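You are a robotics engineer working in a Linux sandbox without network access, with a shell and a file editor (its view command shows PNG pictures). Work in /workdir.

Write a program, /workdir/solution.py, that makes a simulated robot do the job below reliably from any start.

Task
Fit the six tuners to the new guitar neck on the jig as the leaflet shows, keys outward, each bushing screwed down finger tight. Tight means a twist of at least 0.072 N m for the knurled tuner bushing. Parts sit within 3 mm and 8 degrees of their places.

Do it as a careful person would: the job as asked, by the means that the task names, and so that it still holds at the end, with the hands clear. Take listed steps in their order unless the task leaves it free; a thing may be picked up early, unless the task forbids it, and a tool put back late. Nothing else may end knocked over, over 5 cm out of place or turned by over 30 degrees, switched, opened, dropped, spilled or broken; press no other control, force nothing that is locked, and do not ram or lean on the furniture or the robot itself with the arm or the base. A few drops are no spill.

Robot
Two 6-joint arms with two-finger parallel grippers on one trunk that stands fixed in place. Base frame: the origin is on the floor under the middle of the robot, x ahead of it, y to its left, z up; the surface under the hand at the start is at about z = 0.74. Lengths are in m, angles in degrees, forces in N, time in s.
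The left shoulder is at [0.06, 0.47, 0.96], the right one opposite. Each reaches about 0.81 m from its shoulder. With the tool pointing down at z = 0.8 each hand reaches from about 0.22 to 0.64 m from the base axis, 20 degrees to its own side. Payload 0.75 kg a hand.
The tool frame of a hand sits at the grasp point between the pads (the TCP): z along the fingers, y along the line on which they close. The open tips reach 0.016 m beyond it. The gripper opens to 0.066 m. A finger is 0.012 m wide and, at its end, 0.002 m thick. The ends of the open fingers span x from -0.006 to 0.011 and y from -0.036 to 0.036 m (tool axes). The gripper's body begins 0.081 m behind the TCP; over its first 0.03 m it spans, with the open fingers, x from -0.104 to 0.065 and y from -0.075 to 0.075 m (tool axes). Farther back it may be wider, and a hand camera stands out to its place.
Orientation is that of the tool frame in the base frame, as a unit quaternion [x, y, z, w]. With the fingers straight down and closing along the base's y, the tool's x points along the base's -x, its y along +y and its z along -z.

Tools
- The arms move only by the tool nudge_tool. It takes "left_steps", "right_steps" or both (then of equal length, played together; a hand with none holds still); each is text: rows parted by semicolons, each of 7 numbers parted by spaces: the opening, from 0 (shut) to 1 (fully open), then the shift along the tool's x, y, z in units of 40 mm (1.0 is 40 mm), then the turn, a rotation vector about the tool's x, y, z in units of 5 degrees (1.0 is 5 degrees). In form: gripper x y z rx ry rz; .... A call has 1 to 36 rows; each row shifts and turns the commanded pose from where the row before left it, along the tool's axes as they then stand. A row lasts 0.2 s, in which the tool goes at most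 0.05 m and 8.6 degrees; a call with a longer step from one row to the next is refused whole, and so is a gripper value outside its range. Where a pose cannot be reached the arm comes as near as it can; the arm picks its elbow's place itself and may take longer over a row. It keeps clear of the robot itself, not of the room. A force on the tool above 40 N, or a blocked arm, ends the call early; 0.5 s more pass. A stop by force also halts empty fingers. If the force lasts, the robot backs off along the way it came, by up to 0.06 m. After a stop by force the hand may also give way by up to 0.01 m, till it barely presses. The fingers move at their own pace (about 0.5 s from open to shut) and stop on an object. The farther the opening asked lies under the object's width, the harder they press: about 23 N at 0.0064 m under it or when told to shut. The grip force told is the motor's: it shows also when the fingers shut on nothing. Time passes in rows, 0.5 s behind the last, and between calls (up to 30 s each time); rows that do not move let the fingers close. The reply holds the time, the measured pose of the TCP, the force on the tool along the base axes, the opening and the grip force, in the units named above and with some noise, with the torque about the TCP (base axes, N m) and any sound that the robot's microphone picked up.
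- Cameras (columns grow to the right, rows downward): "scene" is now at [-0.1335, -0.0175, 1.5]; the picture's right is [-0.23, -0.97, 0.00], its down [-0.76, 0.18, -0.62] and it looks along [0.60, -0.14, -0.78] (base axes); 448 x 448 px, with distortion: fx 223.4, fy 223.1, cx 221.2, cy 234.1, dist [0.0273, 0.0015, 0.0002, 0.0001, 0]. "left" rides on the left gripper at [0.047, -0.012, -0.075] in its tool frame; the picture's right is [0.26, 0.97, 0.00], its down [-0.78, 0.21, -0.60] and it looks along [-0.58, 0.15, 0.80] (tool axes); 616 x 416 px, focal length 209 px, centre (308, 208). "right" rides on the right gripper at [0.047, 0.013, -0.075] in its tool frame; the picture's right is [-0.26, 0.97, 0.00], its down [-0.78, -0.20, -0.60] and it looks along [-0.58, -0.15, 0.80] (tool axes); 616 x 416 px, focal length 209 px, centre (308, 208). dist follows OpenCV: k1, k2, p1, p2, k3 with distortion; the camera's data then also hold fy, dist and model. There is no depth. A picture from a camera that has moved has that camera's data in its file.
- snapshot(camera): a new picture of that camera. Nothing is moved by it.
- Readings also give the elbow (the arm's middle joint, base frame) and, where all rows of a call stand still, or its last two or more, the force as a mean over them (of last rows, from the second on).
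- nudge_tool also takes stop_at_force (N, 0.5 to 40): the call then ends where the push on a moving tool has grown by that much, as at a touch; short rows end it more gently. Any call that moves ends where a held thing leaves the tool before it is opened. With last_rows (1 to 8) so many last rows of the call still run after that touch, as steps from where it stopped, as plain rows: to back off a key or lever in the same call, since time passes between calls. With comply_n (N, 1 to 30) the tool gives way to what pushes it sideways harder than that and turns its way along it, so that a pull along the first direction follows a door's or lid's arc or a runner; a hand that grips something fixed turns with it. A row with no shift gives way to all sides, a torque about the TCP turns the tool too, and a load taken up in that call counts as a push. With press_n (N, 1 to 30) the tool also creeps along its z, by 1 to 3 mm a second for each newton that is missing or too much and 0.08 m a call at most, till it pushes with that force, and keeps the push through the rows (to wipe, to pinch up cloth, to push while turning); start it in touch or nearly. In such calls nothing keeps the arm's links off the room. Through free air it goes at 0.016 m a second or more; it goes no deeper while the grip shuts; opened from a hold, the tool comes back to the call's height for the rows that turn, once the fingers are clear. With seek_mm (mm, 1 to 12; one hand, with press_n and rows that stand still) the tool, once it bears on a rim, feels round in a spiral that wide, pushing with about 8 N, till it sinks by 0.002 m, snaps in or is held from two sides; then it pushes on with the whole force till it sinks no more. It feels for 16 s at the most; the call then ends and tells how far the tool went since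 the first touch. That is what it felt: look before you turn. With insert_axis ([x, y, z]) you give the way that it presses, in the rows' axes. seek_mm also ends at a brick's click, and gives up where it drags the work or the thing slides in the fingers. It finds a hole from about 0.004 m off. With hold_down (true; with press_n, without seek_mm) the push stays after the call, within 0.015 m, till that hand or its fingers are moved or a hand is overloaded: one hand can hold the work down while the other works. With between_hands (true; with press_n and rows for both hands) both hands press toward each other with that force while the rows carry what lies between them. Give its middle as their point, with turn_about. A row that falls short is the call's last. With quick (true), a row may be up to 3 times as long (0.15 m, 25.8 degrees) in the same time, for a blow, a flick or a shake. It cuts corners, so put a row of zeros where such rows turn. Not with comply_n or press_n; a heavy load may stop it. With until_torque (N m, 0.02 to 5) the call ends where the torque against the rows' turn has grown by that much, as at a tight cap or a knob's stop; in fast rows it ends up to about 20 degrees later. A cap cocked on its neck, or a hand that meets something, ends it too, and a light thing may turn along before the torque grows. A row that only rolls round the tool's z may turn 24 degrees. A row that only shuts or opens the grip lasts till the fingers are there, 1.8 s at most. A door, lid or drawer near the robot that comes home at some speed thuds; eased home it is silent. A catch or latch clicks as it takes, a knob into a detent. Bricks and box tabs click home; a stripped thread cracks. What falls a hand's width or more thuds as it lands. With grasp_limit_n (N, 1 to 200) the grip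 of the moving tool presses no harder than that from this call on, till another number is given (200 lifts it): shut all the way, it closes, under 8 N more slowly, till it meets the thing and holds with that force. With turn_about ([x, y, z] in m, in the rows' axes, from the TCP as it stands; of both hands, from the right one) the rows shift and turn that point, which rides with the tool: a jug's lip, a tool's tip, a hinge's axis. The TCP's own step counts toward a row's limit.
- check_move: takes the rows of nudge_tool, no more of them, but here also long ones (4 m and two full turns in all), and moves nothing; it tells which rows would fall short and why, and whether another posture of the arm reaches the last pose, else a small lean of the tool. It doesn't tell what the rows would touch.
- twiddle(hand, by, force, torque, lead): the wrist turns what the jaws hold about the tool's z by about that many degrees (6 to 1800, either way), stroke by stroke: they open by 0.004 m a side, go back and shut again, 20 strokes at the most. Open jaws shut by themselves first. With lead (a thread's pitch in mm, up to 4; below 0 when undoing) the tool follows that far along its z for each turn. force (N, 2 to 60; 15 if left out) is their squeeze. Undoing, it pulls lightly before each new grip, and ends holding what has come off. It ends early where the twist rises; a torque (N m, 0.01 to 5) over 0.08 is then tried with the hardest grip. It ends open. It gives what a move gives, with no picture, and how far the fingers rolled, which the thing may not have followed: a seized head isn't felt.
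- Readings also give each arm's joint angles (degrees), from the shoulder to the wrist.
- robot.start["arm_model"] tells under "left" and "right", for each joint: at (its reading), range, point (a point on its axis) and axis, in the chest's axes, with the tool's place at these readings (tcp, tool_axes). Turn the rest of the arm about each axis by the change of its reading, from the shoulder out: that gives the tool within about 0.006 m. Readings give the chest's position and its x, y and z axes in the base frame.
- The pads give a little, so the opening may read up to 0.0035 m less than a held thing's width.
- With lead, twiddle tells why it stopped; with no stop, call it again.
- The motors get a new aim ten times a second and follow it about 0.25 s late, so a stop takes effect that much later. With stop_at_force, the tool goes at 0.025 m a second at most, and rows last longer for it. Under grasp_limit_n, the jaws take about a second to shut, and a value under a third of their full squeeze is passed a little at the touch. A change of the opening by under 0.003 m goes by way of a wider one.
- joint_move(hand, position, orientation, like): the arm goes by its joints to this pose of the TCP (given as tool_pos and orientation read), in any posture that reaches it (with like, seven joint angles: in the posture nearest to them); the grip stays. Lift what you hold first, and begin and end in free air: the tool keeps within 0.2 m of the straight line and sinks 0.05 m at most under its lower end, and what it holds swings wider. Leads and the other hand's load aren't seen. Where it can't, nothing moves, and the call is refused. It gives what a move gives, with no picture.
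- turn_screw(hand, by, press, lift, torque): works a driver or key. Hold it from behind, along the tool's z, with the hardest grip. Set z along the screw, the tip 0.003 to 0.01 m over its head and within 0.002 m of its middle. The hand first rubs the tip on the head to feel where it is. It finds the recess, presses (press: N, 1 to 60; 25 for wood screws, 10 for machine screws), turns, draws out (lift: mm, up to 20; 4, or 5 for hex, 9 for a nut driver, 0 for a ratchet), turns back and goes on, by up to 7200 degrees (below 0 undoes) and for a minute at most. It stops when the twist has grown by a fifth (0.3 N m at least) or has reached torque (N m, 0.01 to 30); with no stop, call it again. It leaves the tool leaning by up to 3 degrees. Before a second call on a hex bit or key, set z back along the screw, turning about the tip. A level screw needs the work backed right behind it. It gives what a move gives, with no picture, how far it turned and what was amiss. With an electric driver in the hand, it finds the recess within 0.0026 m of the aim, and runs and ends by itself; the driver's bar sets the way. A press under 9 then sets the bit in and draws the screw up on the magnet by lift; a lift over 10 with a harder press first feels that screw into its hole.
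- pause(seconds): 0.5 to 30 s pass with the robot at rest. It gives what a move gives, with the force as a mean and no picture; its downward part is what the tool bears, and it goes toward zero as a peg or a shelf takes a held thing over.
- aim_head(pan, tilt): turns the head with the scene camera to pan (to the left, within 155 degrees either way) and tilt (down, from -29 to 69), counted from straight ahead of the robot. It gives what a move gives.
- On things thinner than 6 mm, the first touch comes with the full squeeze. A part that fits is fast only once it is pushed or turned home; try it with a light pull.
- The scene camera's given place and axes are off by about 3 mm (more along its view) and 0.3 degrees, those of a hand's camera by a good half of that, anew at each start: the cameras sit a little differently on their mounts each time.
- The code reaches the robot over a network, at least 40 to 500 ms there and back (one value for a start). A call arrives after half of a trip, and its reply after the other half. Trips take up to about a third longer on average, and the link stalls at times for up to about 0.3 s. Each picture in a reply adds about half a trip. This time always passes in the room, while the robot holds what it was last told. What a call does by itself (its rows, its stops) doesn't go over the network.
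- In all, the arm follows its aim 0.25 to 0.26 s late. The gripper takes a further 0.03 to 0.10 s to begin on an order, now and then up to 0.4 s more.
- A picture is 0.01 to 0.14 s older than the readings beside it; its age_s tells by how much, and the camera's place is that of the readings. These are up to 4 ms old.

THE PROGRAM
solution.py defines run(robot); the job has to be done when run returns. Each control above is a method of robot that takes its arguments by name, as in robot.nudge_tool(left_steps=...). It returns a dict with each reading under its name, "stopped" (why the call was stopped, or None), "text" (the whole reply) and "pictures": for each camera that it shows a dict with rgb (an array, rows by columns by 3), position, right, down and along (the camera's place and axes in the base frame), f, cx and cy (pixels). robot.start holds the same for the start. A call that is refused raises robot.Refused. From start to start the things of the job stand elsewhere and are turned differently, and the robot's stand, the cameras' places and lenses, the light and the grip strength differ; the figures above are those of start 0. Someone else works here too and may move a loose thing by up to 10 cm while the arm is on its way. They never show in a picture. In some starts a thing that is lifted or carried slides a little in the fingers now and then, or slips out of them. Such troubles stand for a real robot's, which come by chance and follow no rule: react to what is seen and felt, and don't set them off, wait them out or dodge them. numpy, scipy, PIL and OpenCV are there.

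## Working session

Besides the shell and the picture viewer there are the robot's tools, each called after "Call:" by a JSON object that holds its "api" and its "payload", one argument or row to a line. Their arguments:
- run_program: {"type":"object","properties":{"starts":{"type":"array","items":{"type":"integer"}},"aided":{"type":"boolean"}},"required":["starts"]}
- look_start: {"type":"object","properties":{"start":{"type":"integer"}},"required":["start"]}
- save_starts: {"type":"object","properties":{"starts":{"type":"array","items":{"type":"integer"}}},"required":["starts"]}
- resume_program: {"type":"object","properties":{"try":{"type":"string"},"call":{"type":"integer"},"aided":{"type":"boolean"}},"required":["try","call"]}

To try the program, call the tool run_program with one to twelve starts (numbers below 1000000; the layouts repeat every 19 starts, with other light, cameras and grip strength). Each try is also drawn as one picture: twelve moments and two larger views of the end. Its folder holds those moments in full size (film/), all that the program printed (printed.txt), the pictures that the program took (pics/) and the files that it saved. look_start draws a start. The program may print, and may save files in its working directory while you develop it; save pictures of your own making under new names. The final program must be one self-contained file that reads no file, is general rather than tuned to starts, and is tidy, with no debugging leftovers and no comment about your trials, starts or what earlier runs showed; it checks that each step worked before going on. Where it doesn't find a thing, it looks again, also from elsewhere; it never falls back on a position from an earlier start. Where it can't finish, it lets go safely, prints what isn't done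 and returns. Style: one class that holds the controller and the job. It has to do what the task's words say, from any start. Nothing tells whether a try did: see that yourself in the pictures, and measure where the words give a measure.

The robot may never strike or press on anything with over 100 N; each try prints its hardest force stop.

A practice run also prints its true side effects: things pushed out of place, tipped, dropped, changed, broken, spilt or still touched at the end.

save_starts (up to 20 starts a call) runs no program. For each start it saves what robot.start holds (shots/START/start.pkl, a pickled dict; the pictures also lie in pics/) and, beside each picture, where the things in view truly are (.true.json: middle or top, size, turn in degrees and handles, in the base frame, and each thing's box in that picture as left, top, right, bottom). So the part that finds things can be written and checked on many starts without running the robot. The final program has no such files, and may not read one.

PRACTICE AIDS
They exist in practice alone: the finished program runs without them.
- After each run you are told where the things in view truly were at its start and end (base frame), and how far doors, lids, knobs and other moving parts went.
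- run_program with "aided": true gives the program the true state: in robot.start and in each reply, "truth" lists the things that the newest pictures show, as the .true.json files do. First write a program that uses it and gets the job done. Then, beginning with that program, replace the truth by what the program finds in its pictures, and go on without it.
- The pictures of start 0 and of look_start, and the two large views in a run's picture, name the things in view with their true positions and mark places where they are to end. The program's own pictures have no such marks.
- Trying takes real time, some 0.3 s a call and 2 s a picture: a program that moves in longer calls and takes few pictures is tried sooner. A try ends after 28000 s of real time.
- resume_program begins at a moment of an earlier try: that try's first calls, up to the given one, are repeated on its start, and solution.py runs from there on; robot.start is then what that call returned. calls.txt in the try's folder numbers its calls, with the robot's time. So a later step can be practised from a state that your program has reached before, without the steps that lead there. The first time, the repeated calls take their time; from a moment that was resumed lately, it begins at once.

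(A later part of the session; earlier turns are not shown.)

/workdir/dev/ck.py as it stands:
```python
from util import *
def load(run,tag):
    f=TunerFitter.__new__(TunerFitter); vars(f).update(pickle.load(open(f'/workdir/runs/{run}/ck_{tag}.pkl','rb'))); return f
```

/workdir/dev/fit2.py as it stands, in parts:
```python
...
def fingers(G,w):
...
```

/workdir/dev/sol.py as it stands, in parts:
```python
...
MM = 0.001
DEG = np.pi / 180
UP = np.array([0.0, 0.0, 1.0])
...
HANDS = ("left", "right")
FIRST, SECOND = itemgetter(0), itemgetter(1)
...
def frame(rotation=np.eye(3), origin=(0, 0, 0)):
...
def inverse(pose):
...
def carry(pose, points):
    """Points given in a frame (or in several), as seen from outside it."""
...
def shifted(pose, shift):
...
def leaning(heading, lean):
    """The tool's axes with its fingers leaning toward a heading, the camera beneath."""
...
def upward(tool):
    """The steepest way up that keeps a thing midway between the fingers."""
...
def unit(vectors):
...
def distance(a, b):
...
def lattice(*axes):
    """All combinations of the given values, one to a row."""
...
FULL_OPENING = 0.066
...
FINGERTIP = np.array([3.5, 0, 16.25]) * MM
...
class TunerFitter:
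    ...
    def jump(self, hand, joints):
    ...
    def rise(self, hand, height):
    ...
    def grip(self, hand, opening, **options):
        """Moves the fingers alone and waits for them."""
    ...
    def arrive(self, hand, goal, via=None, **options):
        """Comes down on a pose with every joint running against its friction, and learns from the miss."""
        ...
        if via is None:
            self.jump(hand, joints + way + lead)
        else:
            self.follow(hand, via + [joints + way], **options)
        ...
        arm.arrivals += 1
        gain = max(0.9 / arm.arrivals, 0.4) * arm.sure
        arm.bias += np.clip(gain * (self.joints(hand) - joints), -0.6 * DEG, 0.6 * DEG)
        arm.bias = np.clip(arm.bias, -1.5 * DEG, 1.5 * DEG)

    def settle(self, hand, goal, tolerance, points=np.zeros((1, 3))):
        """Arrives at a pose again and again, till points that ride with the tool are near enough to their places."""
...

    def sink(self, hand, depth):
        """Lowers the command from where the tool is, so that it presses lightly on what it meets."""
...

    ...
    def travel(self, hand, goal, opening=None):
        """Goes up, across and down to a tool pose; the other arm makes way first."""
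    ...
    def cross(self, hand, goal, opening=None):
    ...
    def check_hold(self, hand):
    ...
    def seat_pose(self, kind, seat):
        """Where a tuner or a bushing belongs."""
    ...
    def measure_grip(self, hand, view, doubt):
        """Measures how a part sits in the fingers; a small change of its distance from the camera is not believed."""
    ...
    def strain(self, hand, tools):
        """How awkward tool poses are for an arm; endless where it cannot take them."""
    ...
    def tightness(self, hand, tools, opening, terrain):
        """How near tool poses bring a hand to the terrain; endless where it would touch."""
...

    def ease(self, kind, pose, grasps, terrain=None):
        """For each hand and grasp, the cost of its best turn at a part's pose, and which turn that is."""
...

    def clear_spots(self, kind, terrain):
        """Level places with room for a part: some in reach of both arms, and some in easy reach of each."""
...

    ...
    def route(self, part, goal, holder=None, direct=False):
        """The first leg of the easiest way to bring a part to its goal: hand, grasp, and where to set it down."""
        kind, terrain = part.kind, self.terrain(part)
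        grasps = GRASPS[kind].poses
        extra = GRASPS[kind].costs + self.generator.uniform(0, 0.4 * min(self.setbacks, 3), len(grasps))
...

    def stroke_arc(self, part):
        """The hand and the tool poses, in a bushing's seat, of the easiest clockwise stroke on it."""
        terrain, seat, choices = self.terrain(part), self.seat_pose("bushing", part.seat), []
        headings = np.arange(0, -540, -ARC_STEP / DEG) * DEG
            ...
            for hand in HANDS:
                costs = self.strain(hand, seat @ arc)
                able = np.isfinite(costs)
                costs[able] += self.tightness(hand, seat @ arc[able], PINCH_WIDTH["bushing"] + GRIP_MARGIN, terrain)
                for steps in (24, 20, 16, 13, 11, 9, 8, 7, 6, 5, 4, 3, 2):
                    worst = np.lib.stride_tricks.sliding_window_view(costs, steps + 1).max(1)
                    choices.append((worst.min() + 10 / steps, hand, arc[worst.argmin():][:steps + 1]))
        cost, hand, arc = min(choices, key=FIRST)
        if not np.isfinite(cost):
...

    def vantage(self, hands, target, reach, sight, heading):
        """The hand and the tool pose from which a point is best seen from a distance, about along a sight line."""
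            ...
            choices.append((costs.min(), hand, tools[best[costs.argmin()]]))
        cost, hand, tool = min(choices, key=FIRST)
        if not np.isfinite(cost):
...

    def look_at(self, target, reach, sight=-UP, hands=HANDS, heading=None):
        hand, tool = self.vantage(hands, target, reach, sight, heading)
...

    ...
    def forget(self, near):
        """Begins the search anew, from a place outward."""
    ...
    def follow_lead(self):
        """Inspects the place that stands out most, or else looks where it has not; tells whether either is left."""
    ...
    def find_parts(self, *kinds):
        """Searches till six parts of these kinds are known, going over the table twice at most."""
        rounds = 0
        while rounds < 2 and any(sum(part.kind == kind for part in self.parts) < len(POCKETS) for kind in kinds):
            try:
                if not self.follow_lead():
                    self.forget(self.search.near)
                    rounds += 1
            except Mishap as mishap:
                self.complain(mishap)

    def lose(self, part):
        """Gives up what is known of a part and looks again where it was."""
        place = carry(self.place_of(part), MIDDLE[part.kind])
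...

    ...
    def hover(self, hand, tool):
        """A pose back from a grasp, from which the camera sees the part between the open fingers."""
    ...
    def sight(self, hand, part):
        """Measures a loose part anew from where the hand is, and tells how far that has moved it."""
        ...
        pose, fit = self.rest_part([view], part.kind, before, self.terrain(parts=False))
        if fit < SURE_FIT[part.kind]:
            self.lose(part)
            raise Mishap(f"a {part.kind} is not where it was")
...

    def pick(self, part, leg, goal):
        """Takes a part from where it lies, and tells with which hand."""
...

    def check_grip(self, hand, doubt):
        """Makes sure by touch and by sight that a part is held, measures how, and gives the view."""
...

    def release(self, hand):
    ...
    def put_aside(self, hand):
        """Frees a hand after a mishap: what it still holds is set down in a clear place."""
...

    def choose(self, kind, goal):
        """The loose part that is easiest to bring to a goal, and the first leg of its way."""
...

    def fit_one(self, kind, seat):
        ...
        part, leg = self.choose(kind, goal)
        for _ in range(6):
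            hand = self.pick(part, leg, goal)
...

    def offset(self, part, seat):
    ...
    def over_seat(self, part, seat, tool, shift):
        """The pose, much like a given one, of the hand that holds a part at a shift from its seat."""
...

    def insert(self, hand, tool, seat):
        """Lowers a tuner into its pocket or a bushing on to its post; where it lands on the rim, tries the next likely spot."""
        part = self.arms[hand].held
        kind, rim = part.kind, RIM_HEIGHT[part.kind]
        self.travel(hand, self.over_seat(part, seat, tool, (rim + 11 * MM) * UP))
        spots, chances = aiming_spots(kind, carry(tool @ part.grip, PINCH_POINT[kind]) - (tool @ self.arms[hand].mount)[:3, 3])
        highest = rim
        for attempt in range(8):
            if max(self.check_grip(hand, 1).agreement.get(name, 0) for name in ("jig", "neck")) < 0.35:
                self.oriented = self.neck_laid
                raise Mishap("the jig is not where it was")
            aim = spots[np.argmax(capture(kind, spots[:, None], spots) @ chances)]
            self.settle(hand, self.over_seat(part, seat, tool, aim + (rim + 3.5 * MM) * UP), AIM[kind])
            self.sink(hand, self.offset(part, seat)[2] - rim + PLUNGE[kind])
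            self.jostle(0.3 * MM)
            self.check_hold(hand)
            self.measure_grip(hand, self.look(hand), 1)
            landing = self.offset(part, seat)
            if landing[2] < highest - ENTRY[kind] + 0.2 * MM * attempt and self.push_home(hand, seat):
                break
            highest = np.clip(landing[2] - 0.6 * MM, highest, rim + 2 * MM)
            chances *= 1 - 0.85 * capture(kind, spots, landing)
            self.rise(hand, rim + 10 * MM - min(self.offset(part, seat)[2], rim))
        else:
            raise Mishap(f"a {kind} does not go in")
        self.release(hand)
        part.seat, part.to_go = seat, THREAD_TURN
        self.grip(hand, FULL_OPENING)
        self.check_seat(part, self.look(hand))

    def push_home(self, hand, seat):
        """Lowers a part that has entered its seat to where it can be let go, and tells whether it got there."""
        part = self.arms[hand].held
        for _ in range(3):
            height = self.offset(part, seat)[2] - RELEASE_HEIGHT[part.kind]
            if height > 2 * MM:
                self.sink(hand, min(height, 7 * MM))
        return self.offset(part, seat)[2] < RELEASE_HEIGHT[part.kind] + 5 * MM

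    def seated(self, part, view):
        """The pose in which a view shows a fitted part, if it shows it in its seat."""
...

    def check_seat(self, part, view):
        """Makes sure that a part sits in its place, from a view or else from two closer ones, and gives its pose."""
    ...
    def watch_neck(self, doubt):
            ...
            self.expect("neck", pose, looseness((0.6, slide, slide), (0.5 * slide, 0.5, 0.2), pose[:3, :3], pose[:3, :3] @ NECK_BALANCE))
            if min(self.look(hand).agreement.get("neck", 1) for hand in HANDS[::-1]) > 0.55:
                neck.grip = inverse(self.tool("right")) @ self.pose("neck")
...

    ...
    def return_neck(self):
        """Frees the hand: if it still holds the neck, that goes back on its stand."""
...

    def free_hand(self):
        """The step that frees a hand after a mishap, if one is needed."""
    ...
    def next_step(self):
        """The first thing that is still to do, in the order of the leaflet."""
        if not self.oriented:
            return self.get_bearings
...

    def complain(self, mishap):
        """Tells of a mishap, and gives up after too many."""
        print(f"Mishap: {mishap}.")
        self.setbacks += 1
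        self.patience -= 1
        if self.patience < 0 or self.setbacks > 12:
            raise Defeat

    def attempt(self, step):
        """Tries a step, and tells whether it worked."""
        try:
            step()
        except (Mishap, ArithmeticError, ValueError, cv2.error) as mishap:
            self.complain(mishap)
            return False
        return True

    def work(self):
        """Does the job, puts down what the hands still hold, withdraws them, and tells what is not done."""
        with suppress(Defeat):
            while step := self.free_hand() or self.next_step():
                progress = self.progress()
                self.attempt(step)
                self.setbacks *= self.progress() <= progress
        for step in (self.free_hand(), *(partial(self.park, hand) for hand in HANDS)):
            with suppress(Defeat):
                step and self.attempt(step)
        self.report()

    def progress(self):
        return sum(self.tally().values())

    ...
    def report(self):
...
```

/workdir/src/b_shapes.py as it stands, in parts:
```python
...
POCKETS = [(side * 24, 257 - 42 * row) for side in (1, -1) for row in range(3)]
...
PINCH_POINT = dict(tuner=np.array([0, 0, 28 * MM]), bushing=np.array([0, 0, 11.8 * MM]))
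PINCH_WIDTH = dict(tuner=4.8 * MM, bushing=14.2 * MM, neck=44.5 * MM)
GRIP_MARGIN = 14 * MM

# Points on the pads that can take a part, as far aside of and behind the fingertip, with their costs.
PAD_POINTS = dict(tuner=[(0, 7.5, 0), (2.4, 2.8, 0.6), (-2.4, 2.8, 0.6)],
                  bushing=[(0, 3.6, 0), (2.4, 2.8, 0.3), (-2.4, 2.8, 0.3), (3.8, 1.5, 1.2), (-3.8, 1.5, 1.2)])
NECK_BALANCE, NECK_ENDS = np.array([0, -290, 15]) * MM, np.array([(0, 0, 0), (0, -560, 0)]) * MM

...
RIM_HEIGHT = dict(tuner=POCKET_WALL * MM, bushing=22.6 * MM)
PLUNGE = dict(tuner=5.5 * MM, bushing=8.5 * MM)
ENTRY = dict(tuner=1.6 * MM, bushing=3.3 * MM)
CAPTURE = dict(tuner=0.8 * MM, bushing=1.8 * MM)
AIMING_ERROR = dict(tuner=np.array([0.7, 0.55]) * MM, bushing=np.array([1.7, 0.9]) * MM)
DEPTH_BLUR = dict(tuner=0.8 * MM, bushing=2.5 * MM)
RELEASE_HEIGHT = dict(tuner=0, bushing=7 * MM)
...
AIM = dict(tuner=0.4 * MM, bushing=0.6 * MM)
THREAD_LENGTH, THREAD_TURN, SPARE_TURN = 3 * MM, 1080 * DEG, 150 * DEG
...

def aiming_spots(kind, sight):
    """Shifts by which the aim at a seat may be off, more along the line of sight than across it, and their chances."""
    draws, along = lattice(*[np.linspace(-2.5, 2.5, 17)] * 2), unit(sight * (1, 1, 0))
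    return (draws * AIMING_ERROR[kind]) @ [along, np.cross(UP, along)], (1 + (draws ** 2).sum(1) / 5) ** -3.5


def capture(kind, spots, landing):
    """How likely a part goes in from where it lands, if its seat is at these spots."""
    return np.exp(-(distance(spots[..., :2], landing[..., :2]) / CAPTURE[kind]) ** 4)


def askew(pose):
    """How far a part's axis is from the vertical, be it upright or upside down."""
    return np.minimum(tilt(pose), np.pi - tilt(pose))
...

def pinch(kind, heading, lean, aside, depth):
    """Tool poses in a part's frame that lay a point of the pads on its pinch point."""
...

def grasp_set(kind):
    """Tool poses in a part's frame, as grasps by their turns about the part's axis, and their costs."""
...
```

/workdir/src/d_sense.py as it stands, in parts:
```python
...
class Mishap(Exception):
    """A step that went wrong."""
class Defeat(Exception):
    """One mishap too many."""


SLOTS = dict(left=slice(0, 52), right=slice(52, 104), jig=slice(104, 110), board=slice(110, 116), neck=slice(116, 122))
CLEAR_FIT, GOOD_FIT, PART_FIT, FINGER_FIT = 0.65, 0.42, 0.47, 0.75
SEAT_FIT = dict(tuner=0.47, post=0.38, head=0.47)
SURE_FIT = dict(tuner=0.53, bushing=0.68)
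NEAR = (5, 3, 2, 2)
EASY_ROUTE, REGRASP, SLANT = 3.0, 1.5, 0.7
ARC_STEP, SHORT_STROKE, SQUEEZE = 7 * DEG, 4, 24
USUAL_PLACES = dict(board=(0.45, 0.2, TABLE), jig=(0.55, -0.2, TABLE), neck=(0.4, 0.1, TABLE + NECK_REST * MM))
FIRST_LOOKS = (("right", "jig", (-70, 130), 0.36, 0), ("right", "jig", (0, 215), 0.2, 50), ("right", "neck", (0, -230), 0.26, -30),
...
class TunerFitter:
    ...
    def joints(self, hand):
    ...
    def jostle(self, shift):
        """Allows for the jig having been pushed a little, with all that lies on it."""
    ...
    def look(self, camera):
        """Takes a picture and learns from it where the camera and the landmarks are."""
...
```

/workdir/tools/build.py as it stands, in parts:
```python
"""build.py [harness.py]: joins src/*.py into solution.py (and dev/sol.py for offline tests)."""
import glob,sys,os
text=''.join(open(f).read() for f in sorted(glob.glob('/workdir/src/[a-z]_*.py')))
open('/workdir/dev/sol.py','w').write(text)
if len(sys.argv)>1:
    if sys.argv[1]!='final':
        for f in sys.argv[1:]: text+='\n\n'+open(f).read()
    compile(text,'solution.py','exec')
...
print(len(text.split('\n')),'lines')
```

```bash
cd /workdir; cat tools/sub.py; python - <<'EOF'
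import sys; sys.path.insert(0,'/workdir/tools')
from sub import sub
sub('e_move.py',
("""            self.jump(hand, joints + way + lead)
""","""            self.jump(hand, joints + way + np.copysign(friction, joints + way - self.joints(hand)))
"""),
("""        gain = max(0.9 / arm.arrivals, 0.4) * arm.sure
""","""        gain = max(0.9 / arm.arrivals, 0.4) * (arm.sure and not self.presses(hand))
"""),
(("    def settle(self","    def sink(self"),
'''    def presses(self, hand):
        return self.reply[hand + "_force"][2] > FIRM_TOUCH

    def settle(self, hand, goal, tolerance, points=np.zeros((1, 3))):
        """Arrives at a pose till points that ride with the tool are near their places, and tells how near."""
        for attempt in range(5):
            self.arrive(hand, goal)
            miss = distance((carry(self.tool(hand), points) - carry(goal, points)) * (1, 1, 0.4), 0).max()
            if miss < tolerance * (1 + attempt / 4) or self.presses(hand):
                break
        return miss

'''))
sub('d_sense.py',
('''"""One mishap too many."""''','''"""One mishap too many, or no time left."""'''),
("SEAT_FIT = dict(tuner=0.47, post=0.38, head=0.47)","SEAT_FIT = dict(tuner=0.47, post=0.38, head=0.52)"),
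("SURE_FIT = dict(tuner=0.53, bushing=0.68)","SURE_FIT = dict(tuner=0.53, bushing=0.62)"),
("ARC_STEP, SHORT_STROKE, SQUEEZE = 7 * DEG, 4, 24\n","ARC_STEP, SHORT_STROKE = 7 * DEG, 4\nSQUEEZE, FIRM_TOUCH = 24, 18\nTIME_LIMIT = 4500\n"))
sub('b_shapes.py',
("GRIP_MARGIN = 14 * MM\n","""GRIP_MARGIN = 14 * MM

# Where a part can be held whichever way it lies, and how wide the fingers open for that.
BULK_POINT = dict(tuner=np.array([0, 0, 6 * MM]), bushing=np.array([0, 0, 10 * MM]))
BULK_OPENING = dict(tuner=40 * MM, bushing=28 * MM)
"""),
("AIMING_ERROR = dict(tuner=np.array([0.7, 0.55]) * MM, bushing=np.array([1.7, 0.9]) * MM)\n",
 "AIMING_ERROR = dict(tuner=np.array([0.7, 0.55]) * MM, bushing=np.array([1.7, 0.7]) * MM)\nAIMING_BIAS = dict(tuner=0, bushing=np.array([0.45, 0]) * MM)\n"),
(("def aiming_spots","def askew"),
'''def aiming_spots(kind, sight):
    """Shifts by which the aim at a seat may be off, mostly along the line of sight, and their chances."""
    draws, along = lattice(*[np.linspace(-3.2, 3.2, 21)] * 2), unit(sight * (1, 1, 0))
    shifts = (draws * AIMING_ERROR[kind] + AIMING_BIAS[kind]) @ [along, np.cross(UP, along)]
    return shifts, (1 + (draws ** 2).sum(1) / 5) ** -3.5


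def capture(kind, spots, landings):
    """How likely a part goes in from each of some landings, for each spot at which its seat may be."""
    return np.exp(-(distance(spots[:, :2], landings[:, None, :2]) / CAPTURE[kind]) ** 4)


'''))
sub('g_plan.py',
(("    def stroke_arc(self","        terrain, seat, choices"),
'''    def any_grasp(self, part):
        """A hand and a grasp that can lift a part out of a cramped place, by whatever sides are free."""
        headings, leans, aside, depth = lattice(np.arange(0, 360, 10), np.arange(-40, 57, 6), (-3, 0, 3), (0, 2, 4)).T
        tools = frame(leaning(headings * DEG, leans * DEG), carry(part.pose, BULK_POINT[part.kind])) @ pad(aside, depth)
        terrain, choices = self.terrain() - 1.5 * MM, []
        for hand in HANDS:
            costs = self.burden(hand, tools, BULK_OPENING[part.kind], terrain)
            costs += self.generator.uniform(0, 0.8, len(tools)) + 0.1 * abs(aside) - 0.4 * depth
            choices.append((costs.min(), hand, inverse(part.pose) @ tools[costs.argmin()]))
        return cheapest(choices, f"a {part.kind} is out of reach")

    def stroke_arc(self, part):
        """The hand and the tool poses, in a bushing's seat, of the easiest clockwise stroke on it."""
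'''),
(("                costs = self.strain(hand, seat @ arc)","                for steps in (24"),
'''                costs = self.burden(hand, seat @ arc, PINCH_WIDTH["bushing"] + GRIP_MARGIN, terrain)
'''),
(("        cost, hand, arc = min(choices","    def vantage"),'''        return cheapest(choices, "there is no room to turn a bushing")

'''),
(("        cost, hand, tool = min(choices","    def look_at"),'''        return cheapest(choices, "a place is out of sight")

'''),
(("    def ease(self","    def clear_spots"),
'''    def burden(self, hand, tools, opening, terrain=None):
        """The whole cost of tool poses: their strain and, given a terrain, their tightness."""
        costs = self.strain(hand, tools)
        able = np.isfinite(costs)
        if terrain is not None:
            costs[able] += self.tightness(hand, tools[able], opening, terrain)
        return costs

    def ease(self, kind, pose, grasps, terrain=None):
        """For each hand and grasp, the cost of its best turn at a part's pose, and which turn that is."""
        tools = pose @ grasps
        costs = np.array([self.burden(hand, tools, PINCH_WIDTH[kind] + GRIP_MARGIN, terrain) for hand in HANDS])
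        return costs.min(2), costs.argmin(2)

'''),
("        kind, terrain = part.kind, self.terrain(part)\n","        kind, terrain = part.kind, self.terrain(part) - min(self.setbacks, 2) * MM\n"))
sub('d_sense.py',
('''SLOTS = dict(''','''def cheapest(choices, complaint):
    """What follows the cost in the cheapest of some choices, if any of them can be had."""
    cost, *choice = min(choices, key=FIRST)
    if not np.isfinite(cost):
        raise Mishap(complaint)
    return choice


SLOTS = dict('''))
sub('b_shapes.py',
(("def pinch(kind","def grasp_set"),
'''def pad(aside, depth):
    """Tool poses about a point of the pads that lies so far aside of and behind the fingertip."""
    return frame(origin=-FINGERTIP - np.stack([aside, 0 * aside, -depth], -1) * MM)


def pinch(kind, heading, lean, aside, depth):
    """Tool poses in a part's frame that lay a point of the pads on its pinch point."""
    return frame(leaning(heading, lean), PINCH_POINT[kind]) @ pad(aside, depth)


'''))
sub('h_job.py',
("        if fit < SURE_FIT[part.kind]:\n            self.lose(part)","        if fit < SURE_FIT[part.kind] - 0.04:\n            self.lose(part)"),
(("        rounds = 0\n","    def lose(self"),
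'''        rounds = 0
        while rounds < 2 and any(sum(part.kind == kind for part in self.parts) < len(POCKETS) for kind in kinds):
            self.persevere()
            try:
                if not self.follow_lead():
                    self.forget(self.search.near)
                    rounds += 1
            except Mishap as mishap:
                self.complain(mishap)

'''),
(("    def pick(self","    def check_grip"),
'''    def approach(self, hand, part, grasp):
        """Goes to just before a grasp and tells how far from its expected place the part shows there."""
        self.travel(hand, self.hover(hand, part.pose @ grasp), FULL_OPENING)
        return self.sight(hand, part)

    def seize(self, hand, part, grasp, opening):
        """Comes down round a part and shuts the fingers."""
        tool = part.pose @ grasp
        self.grip(hand, opening)
        if self.settle(hand, shifted(tool, 9 * MM * upward(tool)), 0.9 * MM) > 5 * MM:
            raise Mishap(f"the fingers do not get round a {part.kind}")
        self.sink(hand, (self.tool(hand) - tool)[:3, 3] @ upward(tool) - 1.2 * MM)
        self.grip(hand, 0, grasp_limit_n=200)
        part.grip, self.arms[hand].held = inverse(self.tool(hand)) @ part.pose, part

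    def pick(self, part, leg, goal):
        """Takes a part from where it lies, and tells with which hand."""
        for _ in range(3):
            if self.approach(leg.hand, part, leg.grasp) < 4 * MM:
                break
            leg = self.route(part, goal)
        else:
            self.approach(leg.hand, part, leg.grasp)
        hand, width = leg.hand, PINCH_WIDTH[part.kind]
        self.seize(hand, part, leg.grasp, width + GRIP_MARGIN)
        if abs(self.reply[hand + "_width"] - width) > 3 * MM:
            self.release(hand)
            self.lose(part)
            raise Mishap(f"the fingers missed a {part.kind}")
        self.rise(hand, 22 * MM)
        self.check_grip(hand, 2)
        return hand

    def dislodge(self, part):
        """Moves a part from where no good grasp gets at it to a clear place."""
        try:
            hand, grasp = self.any_grasp(part)
        except Mishap:
            self.lose(part)
            raise
        self.approach(hand, part, grasp)
        self.seize(hand, part, grasp, BULK_OPENING[part.kind])
        self.put_aside(hand)

'''),
(("    def choose(self","        for _ in range(6):"),
'''    def choose(self, parts, goal):
        """The part, if any, that is easiest to bring to a goal, and the first leg of its way."""
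        for direct in (True, False):
            options = []
            for part in parts:
                with suppress(Mishap):
                    options.append((part, self.route(part, goal, direct=direct)))
            part, leg = min(options, key=lambda option: option[1].cost, default=(None, None))
            if leg and leg.cost < EASY_ROUTE + REGRASP:
                break
        return part, leg

    def fit_one(self, kind, seat):
        """Brings a part into a seat, setting it down on the way where the grasp or the hand has to change."""
        self.find_parts(kind)
        loose = [part for part in self.parts if part.kind == kind and part.seat is None]
        if not loose:
            raise Mishap(f"a {kind} is missing")
        goal = shifted(self.seat_pose(kind, seat), RELEASE_HEIGHT[kind] * UP)
        part, leg = self.choose(loose, goal)
        if not leg:
            self.dislodge(loose[0])
            raise Mishap(f"a {kind} lay in a cramped place")
'''),
(("    def insert(self","    def seated(self"),
'''    def insert(self, hand, tool, seat):
        """Puts a tuner into its pocket or a bushing on its post, and makes sure that it sits there."""
        part = self.arms[hand].held
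        self.travel(hand, self.over_seat(part, seat, tool, (RIM_HEIGHT[part.kind] + 11 * MM) * UP))
        self.feel_for_seat(hand, tool, seat)
        self.release(hand)
        part.seat, part.to_go = seat, THREAD_TURN
        self.grip(hand, FULL_OPENING)
        self.check_seat(part, self.look(hand))

    def feel_for_seat(self, hand, tool, seat):
        """Lowers a part into its seat; where it lands on the rim or beside it, tries the next likely spot."""
        part = self.arms[hand].held
        kind, rim, eye = part.kind, RIM_HEIGHT[part.kind], (tool @ self.arms[hand].mount)[:3, 3]
        spots, chances = aiming_spots(kind, carry(tool @ part.grip, PINCH_POINT[kind]) - eye)
        highest = rim
        for attempt in range(8):
            fits = self.check_grip(hand, 1).agreement
            if max(fits.get("jig", 0), fits.get("neck", 0)) < 0.35:
                self.oriented = self.neck_laid
                raise Mishap("the jig is not where it was")
            aim = spots[np.argmax(capture(kind, spots, spots) @ chances)]
            self.settle(hand, self.over_seat(part, seat, tool, aim + (rim + 3.5 * MM) * UP), AIM[kind])
            start = self.offset(part, seat)
            self.sink(hand, start[2] - rim + PLUNGE[kind])
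            self.jostle(0.3 * MM)
            self.check_hold(hand)
            self.measure_grip(hand, self.look(hand), 1)
            landing = self.offset(part, seat)
            if landing[2] < highest - ENTRY[kind] + 0.2 * MM * attempt and self.push_home(hand, seat):
                return
            highest = np.clip(landing[2] - 0.6 * MM, highest, rim + 2 * MM)
            chances *= 1 - 0.92 * capture(kind, spots, np.linspace(start, landing, 5)).max(0)
            self.rise(hand, rim + 10 * MM - min(self.offset(part, seat)[2], rim))
        raise Mishap(f"a {kind} does not go in")

    def push_home(self, hand, seat):
        """Lowers a part that seems to have entered its seat to where it can be let go; tells whether it got there."""
        part = self.arms[hand].held
        height = self.offset(part, seat)[2] - RELEASE_HEIGHT[part.kind]
        for _ in range(3):
            if height < 2 * MM:
                break
            self.sink(hand, min(height, 7 * MM))
            before, height = height, self.offset(part, seat)[2] - RELEASE_HEIGHT[part.kind]
            if before - height < 0.4 * min(before, 7 * MM):
                return before < 3.5 * MM
        return height < 3.5 * MM

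'''),
('''for hand in HANDS[::-1]) > 0.55:''','''for hand in HANDS[::-1]) > GOOD_FIT + 0.03:'''),
(("    def free_hand(self","        if not self.oriented:"),
'''    def free_hands(self):
        """Puts down what the hands hold after a mishap."""
        for hand, arm in self.arms.items():
            if arm.held and arm.held.kind == "neck":
                self.return_neck()
            elif arm.held:
                self.put_aside(hand)

    def next_step(self):
        """The first thing that is still to do, in the order of the leaflet."""
        if any(arm.held for arm in self.arms.values()):
            return self.free_hands
'''),
(("    def complain(self","    def progress(self"),
'''    def complain(self, mishap):
        print(f"Mishap: {mishap}.")
        self.setbacks += 1
        self.patience -= 1

    def persevere(self):
        """Gives up after too many mishaps, in a row or in all, or after too long a time."""
        if self.patience < 0 or self.setbacks > 12 or self.reply["t"] > TIME_LIMIT:
            raise Defeat

    def attempt(self, step):
        try:
            step()
        except (Mishap, ArithmeticError, ValueError, cv2.error) as mishap:
            self.complain(mishap)

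    def work(self):
        """Does the job, puts down what the hands still hold, withdraws them, and tells what is not done."""
        with suppress(Defeat):
            while step := self.next_step():
                self.persevere()
                progress = self.progress()
                self.attempt(step)
                if self.progress() > progress:
                    self.setbacks = 0
        self.attempt(self.free_hands)
        for hand in HANDS:
            self.attempt(partial(self.park, hand))
        self.report()

'''))
EOF
python tools/build.py; python tools/lint.py dev/sol.py | tail -5; cat dev/mock.py | head -80
```

```text
def sub(p,*pairs):
    s=open('/workdir/src/'+p).read()
    for a,b in pairs:
        if isinstance(a,tuple):
            i=s.index(a[0]); j=s.index(a[1],i) if a[1] else len(s); s=s[:i]+b+s[j:]
        else:
            assert a in s,(p,a); s=s.replace(a,b)
    open('/workdir/src/'+p,'w').write(s)
2248 lines
unused globals ['grasp_set', 'gripper_shape', 'run']
unknown attrs set() unused {'__init__', 'work'}
long lines 47
"""Runs the job's control flow against ideal kinematics with stubbed vision, from a ck_parts checkpoint."""
import sys,os; os.makedirs('/tmp/mock',exist_ok=True)
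from ck import *
exec(open('/workdir/dev/harness.py').read().replace('def fmt','def fmt_').replace('fmt(','fmt_(').replace('def tpose','def tpose_'))
from scipy.spatial.transform import Rotation
class Robot:
    class Refused(Exception): pass
    def __init__(s): s.q={h:backward(h,frame(leaning(0,0),SHOULDER[h]+PARKING)) for h in HANDS}; s.w={h:.066 for h in HANDS}; s.t=0; s.start=s.read()
    def read(s):
        r=dict(t=s.t,stopped=None,text='')
        for h in HANDS:
            j=s.q[h]+slack(h,s.q[h])[0]; r[h+'_joint angles']=np.insert(j*JOINT_SIGNS[h]/DEG,2,0); r[h+'_tool_pos']=forward(h,j)[0][:3,3]
            r[h+'_width']=s.w[h]; r[h+'_finger_force']=0; r[h+'_ft_torque']=[0,0,0]; r[h+'_force']=[0,0,0]
        return r
    def joint_move(s,hand,position,orientation,like): s.q[hand]=np.delete(like,2)*DEG*JOINT_SIGNS[hand]; s.t+=1.2; return s.read()
    def aim_head(s,**k): return s.read()
    def nudge_tool(s,left_steps=None,right_steps=None,**k):
        h='left' if left_steps else 'right'; T=forward(h,s.q[h])[0]
        for row in (left_steps or right_steps).split(';'):
            v=np.array(row.split(),float); assert 0<=v[0]<=1 and np.linalg.norm(v[1:4])*40<50 and np.linalg.norm(v[4:])*5<8.6,row
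            T=T@frame(turn(v[4:]*5*DEG),v[1:4]*.04); s.t+=.2
            if v[0]==0 and s.w[h]>0:
                p=s.f.tool(h)[:3,3]; near=min(s.f.parts,key=lambda a:distance(carry(s.f.place_of(a),PINCH_POINT[a.kind]),p))
                if s.f.arms[h].held is None: s.w[h]=PINCH_WIDTH[near.kind if distance(s.f.place_of(near)[:3,3],p)<.05 else 'neck']
            elif v[0]: s.w[h]=v[0]*.066
        s.q[h]=backward(h,T); s.t+=.9; return s.read()
class Mock(Dev):
    def look(s,c): s.drift(c,s.joints(c)); return Record(camera=c,agreement=dict(jig=.8,neck=.8,board=.9),pose=s.tool(c),tool=s.tool(c),hidden=np.zeros((9,9),np.uint8))
    snapshot=lambda s,c: None
    def scan(s,v): pass
    def screen(s,*a): pass
    def seek_landmark(s,*a): pass
    def finish(s): pass
    def checkpoint(s,t): pass
    def follow_lead(s): return False
    def rest_part(s,views,kind,pose,floor): return pose,.9
    def match_part(s,views,name,pose,spread): s.last_seated=shifted(pose,-SEAT_PLAY[name][0]*MM*UP),.9; return s.last_seated
    def measure_grip(s,*a): return .9
    def check_neck(s): s.expect('neck',s.neck_seat(),sliding(1,.1)); super().check_neck()
if __name__=='__main__':
  for run in sys.argv[1:]:
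    os.chdir('/tmp/mock'); old=load(run,'parts') if '/' not in run else load(*run.split('/')); r=Robot(); f=Mock.__new__(Mock); vars(f).update(vars(old)); r.f=f
    f.calls=0;f.t=0;f.views=[];f.replies=[];f.truth=None;f.depth=0;f.logf=open('/tmp/mock/%s.txt'%run.replace('/','_'),'w'); f.robot=Spy(r,f); f.reply=r.start
    f.oriented,f.inspected,f.patience,f.setbacks=True,False,10,0; f.forget(f.pose('board')[:3,3])
    for p in f.parts: p.to_go=THREAD_TURN
    for h in HANDS: f.lose_aim(h); f.arms[h].bias[:]=0
    t=time.process_time(); f.work(); print(run,'sim %.0f cpu %.0f calls %d'%(r.t,time.process_time()-t,f.calls))
```

```bash
cd /workdir; (cd dev; python mock.py 019_start38 > /tmp/mock.out 2>&1 &) ; awk 'length>120 {print FILENAME":"FNR": "$0}' src/*.py | sed 's/src\///'
```

```text
b_shapes.py:146:               block([(27.7, -588), (21.4, -132), (-21.4, -132), (-27.7, -588)], 0, FRETBOARD_TOP, ROSEWOOD, 6, edges="top"),
b_shapes.py:151:     blocks += [patch(ring(3.3, 8) + (0, frets[k - 1:k + 1].mean()), FRETBOARD_TOP, PEARL, 4) for k in (3, 5, 7, 9, 15, 17, 19)]
b_shapes.py:236:     return GRIPPERS[hand].blocks + OPEN_FINGERS.blocks + [Record(corners=np.vstack([a + cube, b + cube])) for a, b in zip(points, points[1:])], tool
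b_shapes.py:244: SHAPES["leaflet"] = shape(*[block(oblong(126 + 10 * k, 400, -200, 400), 0, 30 + 35 * k, PEARL, edges="") for k in range(7)])
b_shapes.py:275: SEAT_PLAY = dict(tuner=(1, (0.6, 0.6, 1.5), (3, 3, 3)), post=(0, (0.8, 0.8, 0.3), (0, 0, 0)), head=(2, (0.7, 0.7, 3), (0.5, 0.5, 0)))
b_shapes.py:338:     points = np.vstack([fingers[(fingers[:, 2] > -25 * MM) | (np.arange(len(fingers)) % 3 == 0)], GRIPPERS[hand].points])
b_shapes.py:355:     lean, index, heading = lattice(np.r_[0, leans, -leans] * DEG, np.arange(len(PAD_POINTS[kind])), np.arange(24) * 15 * DEG).T
b_shapes.py:363:     free = [np.maximum.reduceat(carry(pose, tips) @ tuner.normals.T - tuner.offsets, tuner.firsts, axis=1).min() > 0.7 * MM
c_vision.py:28:     return np.clip(row * scale, 0, height - 1).astype(np.int32) * width + np.clip(column * scale, 0, width - 1).astype(np.int32)
c_vision.py:164:     strength = np.clip(strength / np.maximum(0.04, 0.6 * cv2.dilate(strength, np.ones((5, 5)))) - 0.3, 0, 1) * (view.hidden == 0)
c_vision.py:208:             information, pull, fits = information + weighted @ rows, pull + weighted @ found.misses, fits + [agreement(found)]
c_vision.py:251:     """A part's edges as seen from all sides: its poses about its middle in a camera's axes, and a matrix that scores them."""
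c_vision.py:255:             rolled = frame(about(2, np.arange(30) * 12 * DEG) @ about(1, polar) @ about(2, heading)) @ frame(origin=-MIDDLE[kind])
c_vision.py:258:             column, row = (points[..., :2] / (1 + points[..., 2:] / 0.14) / pitch + TEMPLATE_SIZE / 2).astype(int).transpose(2, 0, 1)
c_vision.py:264:     return np.array(poses), csr_matrix((weights, np.concatenate(columns), np.r_[0, counts.cumsum()]), (len(poses), 8 * TEMPLATE_SIZE ** 2))
c_vision.py:277:     scores = scores.max(1) * (1 + 0.1 * (askew(poses) < 12 * DEG) * (kind == 'bushing') + 0.1 * (tilt(poses) < 12 * DEG) - 0.15 * (tilt(poses) > 135 * DEG) * (kind == 'tuner'))
d_sense.py:31: FIRST_LOOKS = (("right", "jig", (-70, 130), 0.36, 0), ("right", "jig", (0, 215), 0.2, 50), ("right", "neck", (0, -230), 0.26, -30),
d_sense.py:32:                ("right", "board", (-70, -100), 0.24, 70), ("left", "board", (0, -60), 0.38, 0), ("left", "jig", (0, 215), 0.24, -50),
d_sense.py:33:                ("left", "board", (90, -10), 0.26, 0), ("left", "board", (0, 90), 0.26, 60), ("left", "board", (-100, 20), 0.26, 0),
d_sense.py:153:             fit, *estimate = max((self.track(view, "fingers", self.state, reaches) for reaches in (NEAR, (14, 9, *NEAR))), key=FIRST)
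d_sense.py:157:         names = sorted((name for name in self.origins if self.showing(view, name) > 0.03), key=partial(self.showing, view))
d_sense.py:164:         """Fits the estimate to a landmark, and tells whether that is settled; if less than a clear fit will do, it may have moved."""
e_move.py:38:         self.order("joint_move", hand=hand, position=pose[:3, 3].tolist(), orientation=quaternion(pose[:3, :3]).tolist(),
f_parts.py:60:             options.append((levelled(kind, pose, floor), looseness((2.5, 2.5, 0.5), (0.3, 0.3, 5)), 0.06 if len(views) > 1 else 0.09))
f_parts.py:65:                 fit = np.mean([fit_shape([view], SHAPES[kind], pose, looseness([0.6] * 3, [0.5] * 3), (2, 2, 2))[1] for view in views])
f_parts.py:66:             shown = np.mean([shows(view, project(view, carry(pose, SHAPES[kind].points)), view.cover) for view in views])
f_parts.py:79:         return max((self.rest_part(views, kind, pose, floor) for pose, _ in sorted(tries, key=lambda result: -result[1])[:3]),
f_parts.py:90:         spread = looseness((doubt, 0.25, doubt), (1, 2.5 * doubt, 2.5 * doubt), axes, pose[:3, :3] @ PINCH_POINT[part.kind])
g_plan.py:6:         return [(SHAPES[name], self.pose(name)) for name in LANDMARKS] + [(SHAPES[part.kind], self.place_of(part)) for part in self.parts]
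g_plan.py:68:         spots[:, 2], room = terrain[cells(spots)], cv2.distanceTransform(np.uint8(~uneven), cv2.DIST_L2, 5)[cells(spots)] * MM
g_plan.py:79:         """Where a part can be left on the way: for each stop its pose at rest, then others from which it drops into that."""
g_plan.py:137:         costs, there = np.array([self.ease(kind, pose, grasps[index:index + 1], terrain) for pose in stop])[:, :, side, 0].T
g_plan.py:170:         headings, leans, farther = lattice(np.arange(-180, 180, 15) * DEG, np.arange(-30, 61, 10) * DEG, (1, 1.2, 1.45, 1.8)).T
g_plan.py:177:             costs = self.strain(hand, tools) + 8 * (1 - lines @ unit(sight)) + 3 * (farther - 1) + self.arms[hand].parked
h_job.py:14:             view = self.look_at(carry(self.pose(name), np.r_[spot, 10] * MM), reach, hands=[hand], heading=heading * DEG)
h_job.py:37:             paint(known, view, [item for item in body.blocks + body.patches if np.ptp(item.corners, axis=0).max() < 38 * MM],
h_job.py:50:         scores = cv2.GaussianBlur(search.odd / (search.seen + 5) * likely, (0, 0), 3) * clear_of(points, known + search.leads, 15 * MM)
h_job.py:66:         views = [view, self.look_at(point, 0.13, unit((point - SHOULDER[view.camera]) * (1, 1, 0)) + sights[1], [view.camera])]
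h_job.py:71:             self.parts.append(Record(kind=kind, pose=pose, seat=self.seat_at(kind, pose), to_go=THREAD_TURN, tight=False))
h_job.py:76:         return all(distance(cores(kind, pose)[:, None], cores(part.kind, self.place_of(part))).min() > 9 * MM for part in others)
h_job.py:112:         return tools[np.isfinite(self.tightness(hand, shifted(tools, -5 * MM * UP), FULL_OPENING, self.terrain())).argmax()]
h_job.py:198:         part.pose = shifted(leg.rest, (carry(part.pose, MIDDLE[part.kind]) - carry(leg.rest, MIDDLE[part.kind])) * (1, 1, 0))
h_job.py:251:         return shifted(spun_like(pose, tool @ part.grip) if part.kind == "bushing" else pose, shift) @ inverse(part.grip)
h_job.py:341:             self.expect("neck", pose, looseness((0.6, slide, slide), (0.5 * slide, 0.5, 0.2), pose[:3, :3], pose[:3, :3] @ NECK_BALANCE))
h_job.py:353:         view = self.look_at(carry(self.pose("jig"), np.array([0, 215, 45]) * MM), 0.22, np.array([0, -1, -1.2]), ["left"])
h_job.py:362:         grasp = grasps[sum(self.strain("right", pose @ grasps) for pose in (self.pose("neck"), self.neck_seat())).argmin()]
h_job.py:537:             return self.lay_neck if self.free_seat("tuner") is None else partial(self.fit_one, "tuner", self.free_seat("tuner"))
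```

```bash
cd /workdir; sed -n 1,149p src/c_vision.py
```

```text
# ---------------------------------------------------------------- pictures

TEMPLATE_PITCH, TEMPLATE_SIZE = dict(tuner=2 * MM, bushing=1 * MM), 44


def make_view(picture):
    """A picture with its camera's data and an empty mask of what is hidden in it."""
    axes = np.array([picture["right"], picture["down"], picture["along"]], float).T
    left, _, right = np.linalg.svd(axes)
    image = np.asarray(picture["rgb"], np.float32)
    return Record(image=image, pose=frame(left @ right, picture["position"]),
                  focal=picture["f"], centre=np.array([picture["cx"], picture["cy"]]) - 0.5,
                  hidden=np.zeros(image.shape[:2], np.uint8))


def project(view, points):
    local = (points - view.pose[:3, 3]) @ view.pose[:3, :3]
    return local[..., :2] * (view.focal / np.maximum(local[..., 2:], 1e-3)) + view.centre


def pixel_indices(view, poses, points):
    """Where the points of a shape fall in the flattened picture, for each of many poses."""
    lens = np.array([[view.focal, 0, view.centre[0] + 0.5, 0], [0, view.focal, view.centre[1] + 0.5, 0], [0, 0, 1, 0]])
    matrices = (lens @ inverse(view.pose) @ poses).astype(np.float32).swapaxes(0, 1)
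    column, row, depth = matrices @ np.c_[points, np.ones(len(points))].T.astype(np.float32)
    scale, (height, width) = 1 / np.maximum(depth, 1e-3), view.hidden.shape
    return np.clip(row * scale, 0, height - 1).astype(np.int32) * width + np.clip(column * scale, 0, width - 1).astype(np.int32)


def rays(view, pixels):
    flat = (np.asarray(pixels, float) - view.centre) / view.focal
    return np.concatenate([flat, np.ones(flat.shape[:-1] + (1,))], -1) @ view.pose[:3, :3].T


def sample(image, pixels):
    """The image's values at a two-dimensional array of pixel positions."""
    return cv2.remap(image, np.clip(pixels, -9, 9999).astype(np.float32), None, cv2.INTER_LINEAR,
                     borderMode=cv2.BORDER_REPLICATE)


def shows(view, pixels, hidden=None):
    hidden = view.hidden if hidden is None else hidden
    height, width = hidden.shape
    column, row = np.moveaxis(np.clip(pixels, 0, (width - 1, height - 1)).round().astype(int), -1, 0)
    return (column > 1) & (column < width - 2) & (row > 1) & (row < height - 2) & (hidden[row, column] == 0)


def paint(canvas, view, blocks, pose, value=None, grow=0):
    """Fills the pixels that blocks cover, with a value or with their material."""
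    eye, along = view.pose[:3, 3], view.pose[:3, 2]
    for item in blocks:
        corners = carry(pose, item.corners)
        depth = (corners - eye) @ along - 5 * MM
        if depth.min() < 0:
            near, far = lattice(np.flatnonzero(depth < 0), np.flatnonzero(depth >= 0)).T
            share = (depth[far] / (depth[far] - depth[near]))[:, None]
            corners = np.vstack([corners[depth >= 0], corners[far] + share * (corners[near] - corners[far])])
        if len(corners):
            hull = cv2.convexHull((project(view, corners) * 8).astype(np.int32))
            colour = int(item.stuff if value is None else value)
            cv2.fillConvexPoly(canvas, hull, colour, shift=3)
            if grow:
                cv2.polylines(canvas, [hull], True, colour, 2 * grow, shift=3)


def tones(image):
    """Log of red to green, of blue to green, and of brightness."""
    red, green, blue = np.moveaxis(np.log(image + 6), -1, 0)
    return np.stack([red - green, blue - green, green], -1)


def find_edges(view, edges, pose, reach, hidden=None):
    """Seeks a shape's edges in a picture, up to a number of pixels from where a pose puts them.

    Gives for each edge point its place, how its pixel moves with it, how far off the
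    edge was found, and how distinct that edge is.
    """
    points = carry(pose, edges.points)
    pixels = project(view, points)
    seen = shows(view, pixels, hidden)
    edges, points, pixels = some(edges, seen), points[seen], pixels[seen]
    if not len(points):
        return Record(points=points, rates=points, misses=np.zeros(0), strength=np.zeros(0), stuff=edges.stuff)
    moves = (project(view, points[:, None] + 1e-5 * np.eye(3)) - pixels[:, None]) / 1e-5
    along = unit(np.einsum("nk,nkp->np", edges.tangents @ pose[:3, :3].T, moves))
    across = along[:, ::-1] * (-1, 1)
    rates = np.einsum("nkp,np->nk", moves, across)
    flip = np.sign((rates * (edges.outward @ pose[:3, :3].T)).sum(1))[:, None]
    across, rates = across * flip, rates * flip
    offsets = np.arange(-reach - 1, reach + 1.01, 0.5)
    line = pixels[:, None] + offsets[:, None] * across[:, None]
    profile = sum(sample(view.image, line + k * along[:, None]) for k in (-0.8, 0, 0.8)) / 3
    fall = profile[:, :-2] - profile[:, 2:]
    level = profile[:, 1:-1] + 12
    brighter = (fall / level).mean(2, keepdims=True)
    colour = np.linalg.norm(fall - brighter * level, axis=2) * 2
    change = np.hypot(fall.mean(2), colour)
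    blend = CONTRAST[edges.stuff] * edges.border[:, None]
    change = np.where(blend.any(1)[:, None], np.einsum("nlc,nc->nl", fall, blend), change)
    offsets, inner = offsets[2:-2], change[:, 1:-1]
    peaks = (inner >= change[:, :-2]) & (inner >= change[:, 2:]) & (inner > 0)
    contrast = inner / np.sqrt(level[:, 1:-1].mean(2) * 100)
    best = np.where(peaks, np.sqrt(abs(contrast)) * np.exp(-0.5 * (offsets / reach) ** 2), 0).argmax(1)
    each = np.arange(len(best))
    before, peak, after = (change[each, best + k] for k in range(3))
    between = 0.25 * (before - after) / np.minimum(before - 2 * peak + after, -1e-6)
    return Record(points=points, rates=rates, misses=offsets[best] + np.clip(between, -0.25, 0.25),
                  strength=np.clip(contrast[each, best] * peaks[each, best] / 0.08 - 0.25, 0, 1), stuff=edges.stuff)


def edge_rows(found, pivot):
    """How the found edges' pixels move with a step of the shape about a pivot."""
    return np.hstack([found.rates, np.cross(found.points - pivot, found.rates)])


def edge_weights(found, reach, worth=50):
    """Weights that favour distinct, near edges and count them as so many separate ones at most."""
    weights = found.strength / (1 + (found.misses / max(reach / 3, 0.45)) ** 2) ** 2
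    return weights * min(1, worth / max(weights.sum(), 1)) / max(0.35, reach / 6) ** 2


def agreement(found):
    """The share of a shape's edge points that lie on an edge of the picture."""
    return float(np.mean(found.strength * np.exp(-0.5 * (found.misses / 0.7) ** 2))) if len(found.misses) else 0.0


def surface_points(body, generator, count=700):
    """Points over a shape and round it, as seen from above, with their materials."""
    points = generator.uniform(body.corners.min(0) - 0.03, body.corners.max(0) + 0.03, (count, 3)) * (1, 1, 0)
    eye = np.array([0, 0, 100.0])
    first, stuff = cast(body, eye, points)
    points[:, 2] = np.where(np.isfinite(first), (1 - first) * eye[2], body.corners[:, 2].max() / 2)
    for mark in body.patches:
        stuff[(points @ mark.normals[:-2].T < mark.offsets[:-2]).all(1)] = mark.stuff
    return points, stuff


def resemblance(shades, stuff):
    """How much tones look like a material, be the picture dull or vivid."""
    scale = np.float32((8, 8, 1.8))
    colour, shades = scale * np.float32(COLOURS[stuff]), scale * shades
    vividness = np.clip(shades @ colour / (colour @ colour + 1e-6), 0.6, 1.3)
    return np.exp(-((shades - vividness[..., None] * colour) ** 2 @ np.ones(3, np.float32)))


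def likeness(view, grey):
    """For each material, how well each pixel speaks for it; zero where hidden."""
    shades = tones(cv2.GaussianBlur(view.image, (0, 0), 0.8)) - np.float32(grey)
```

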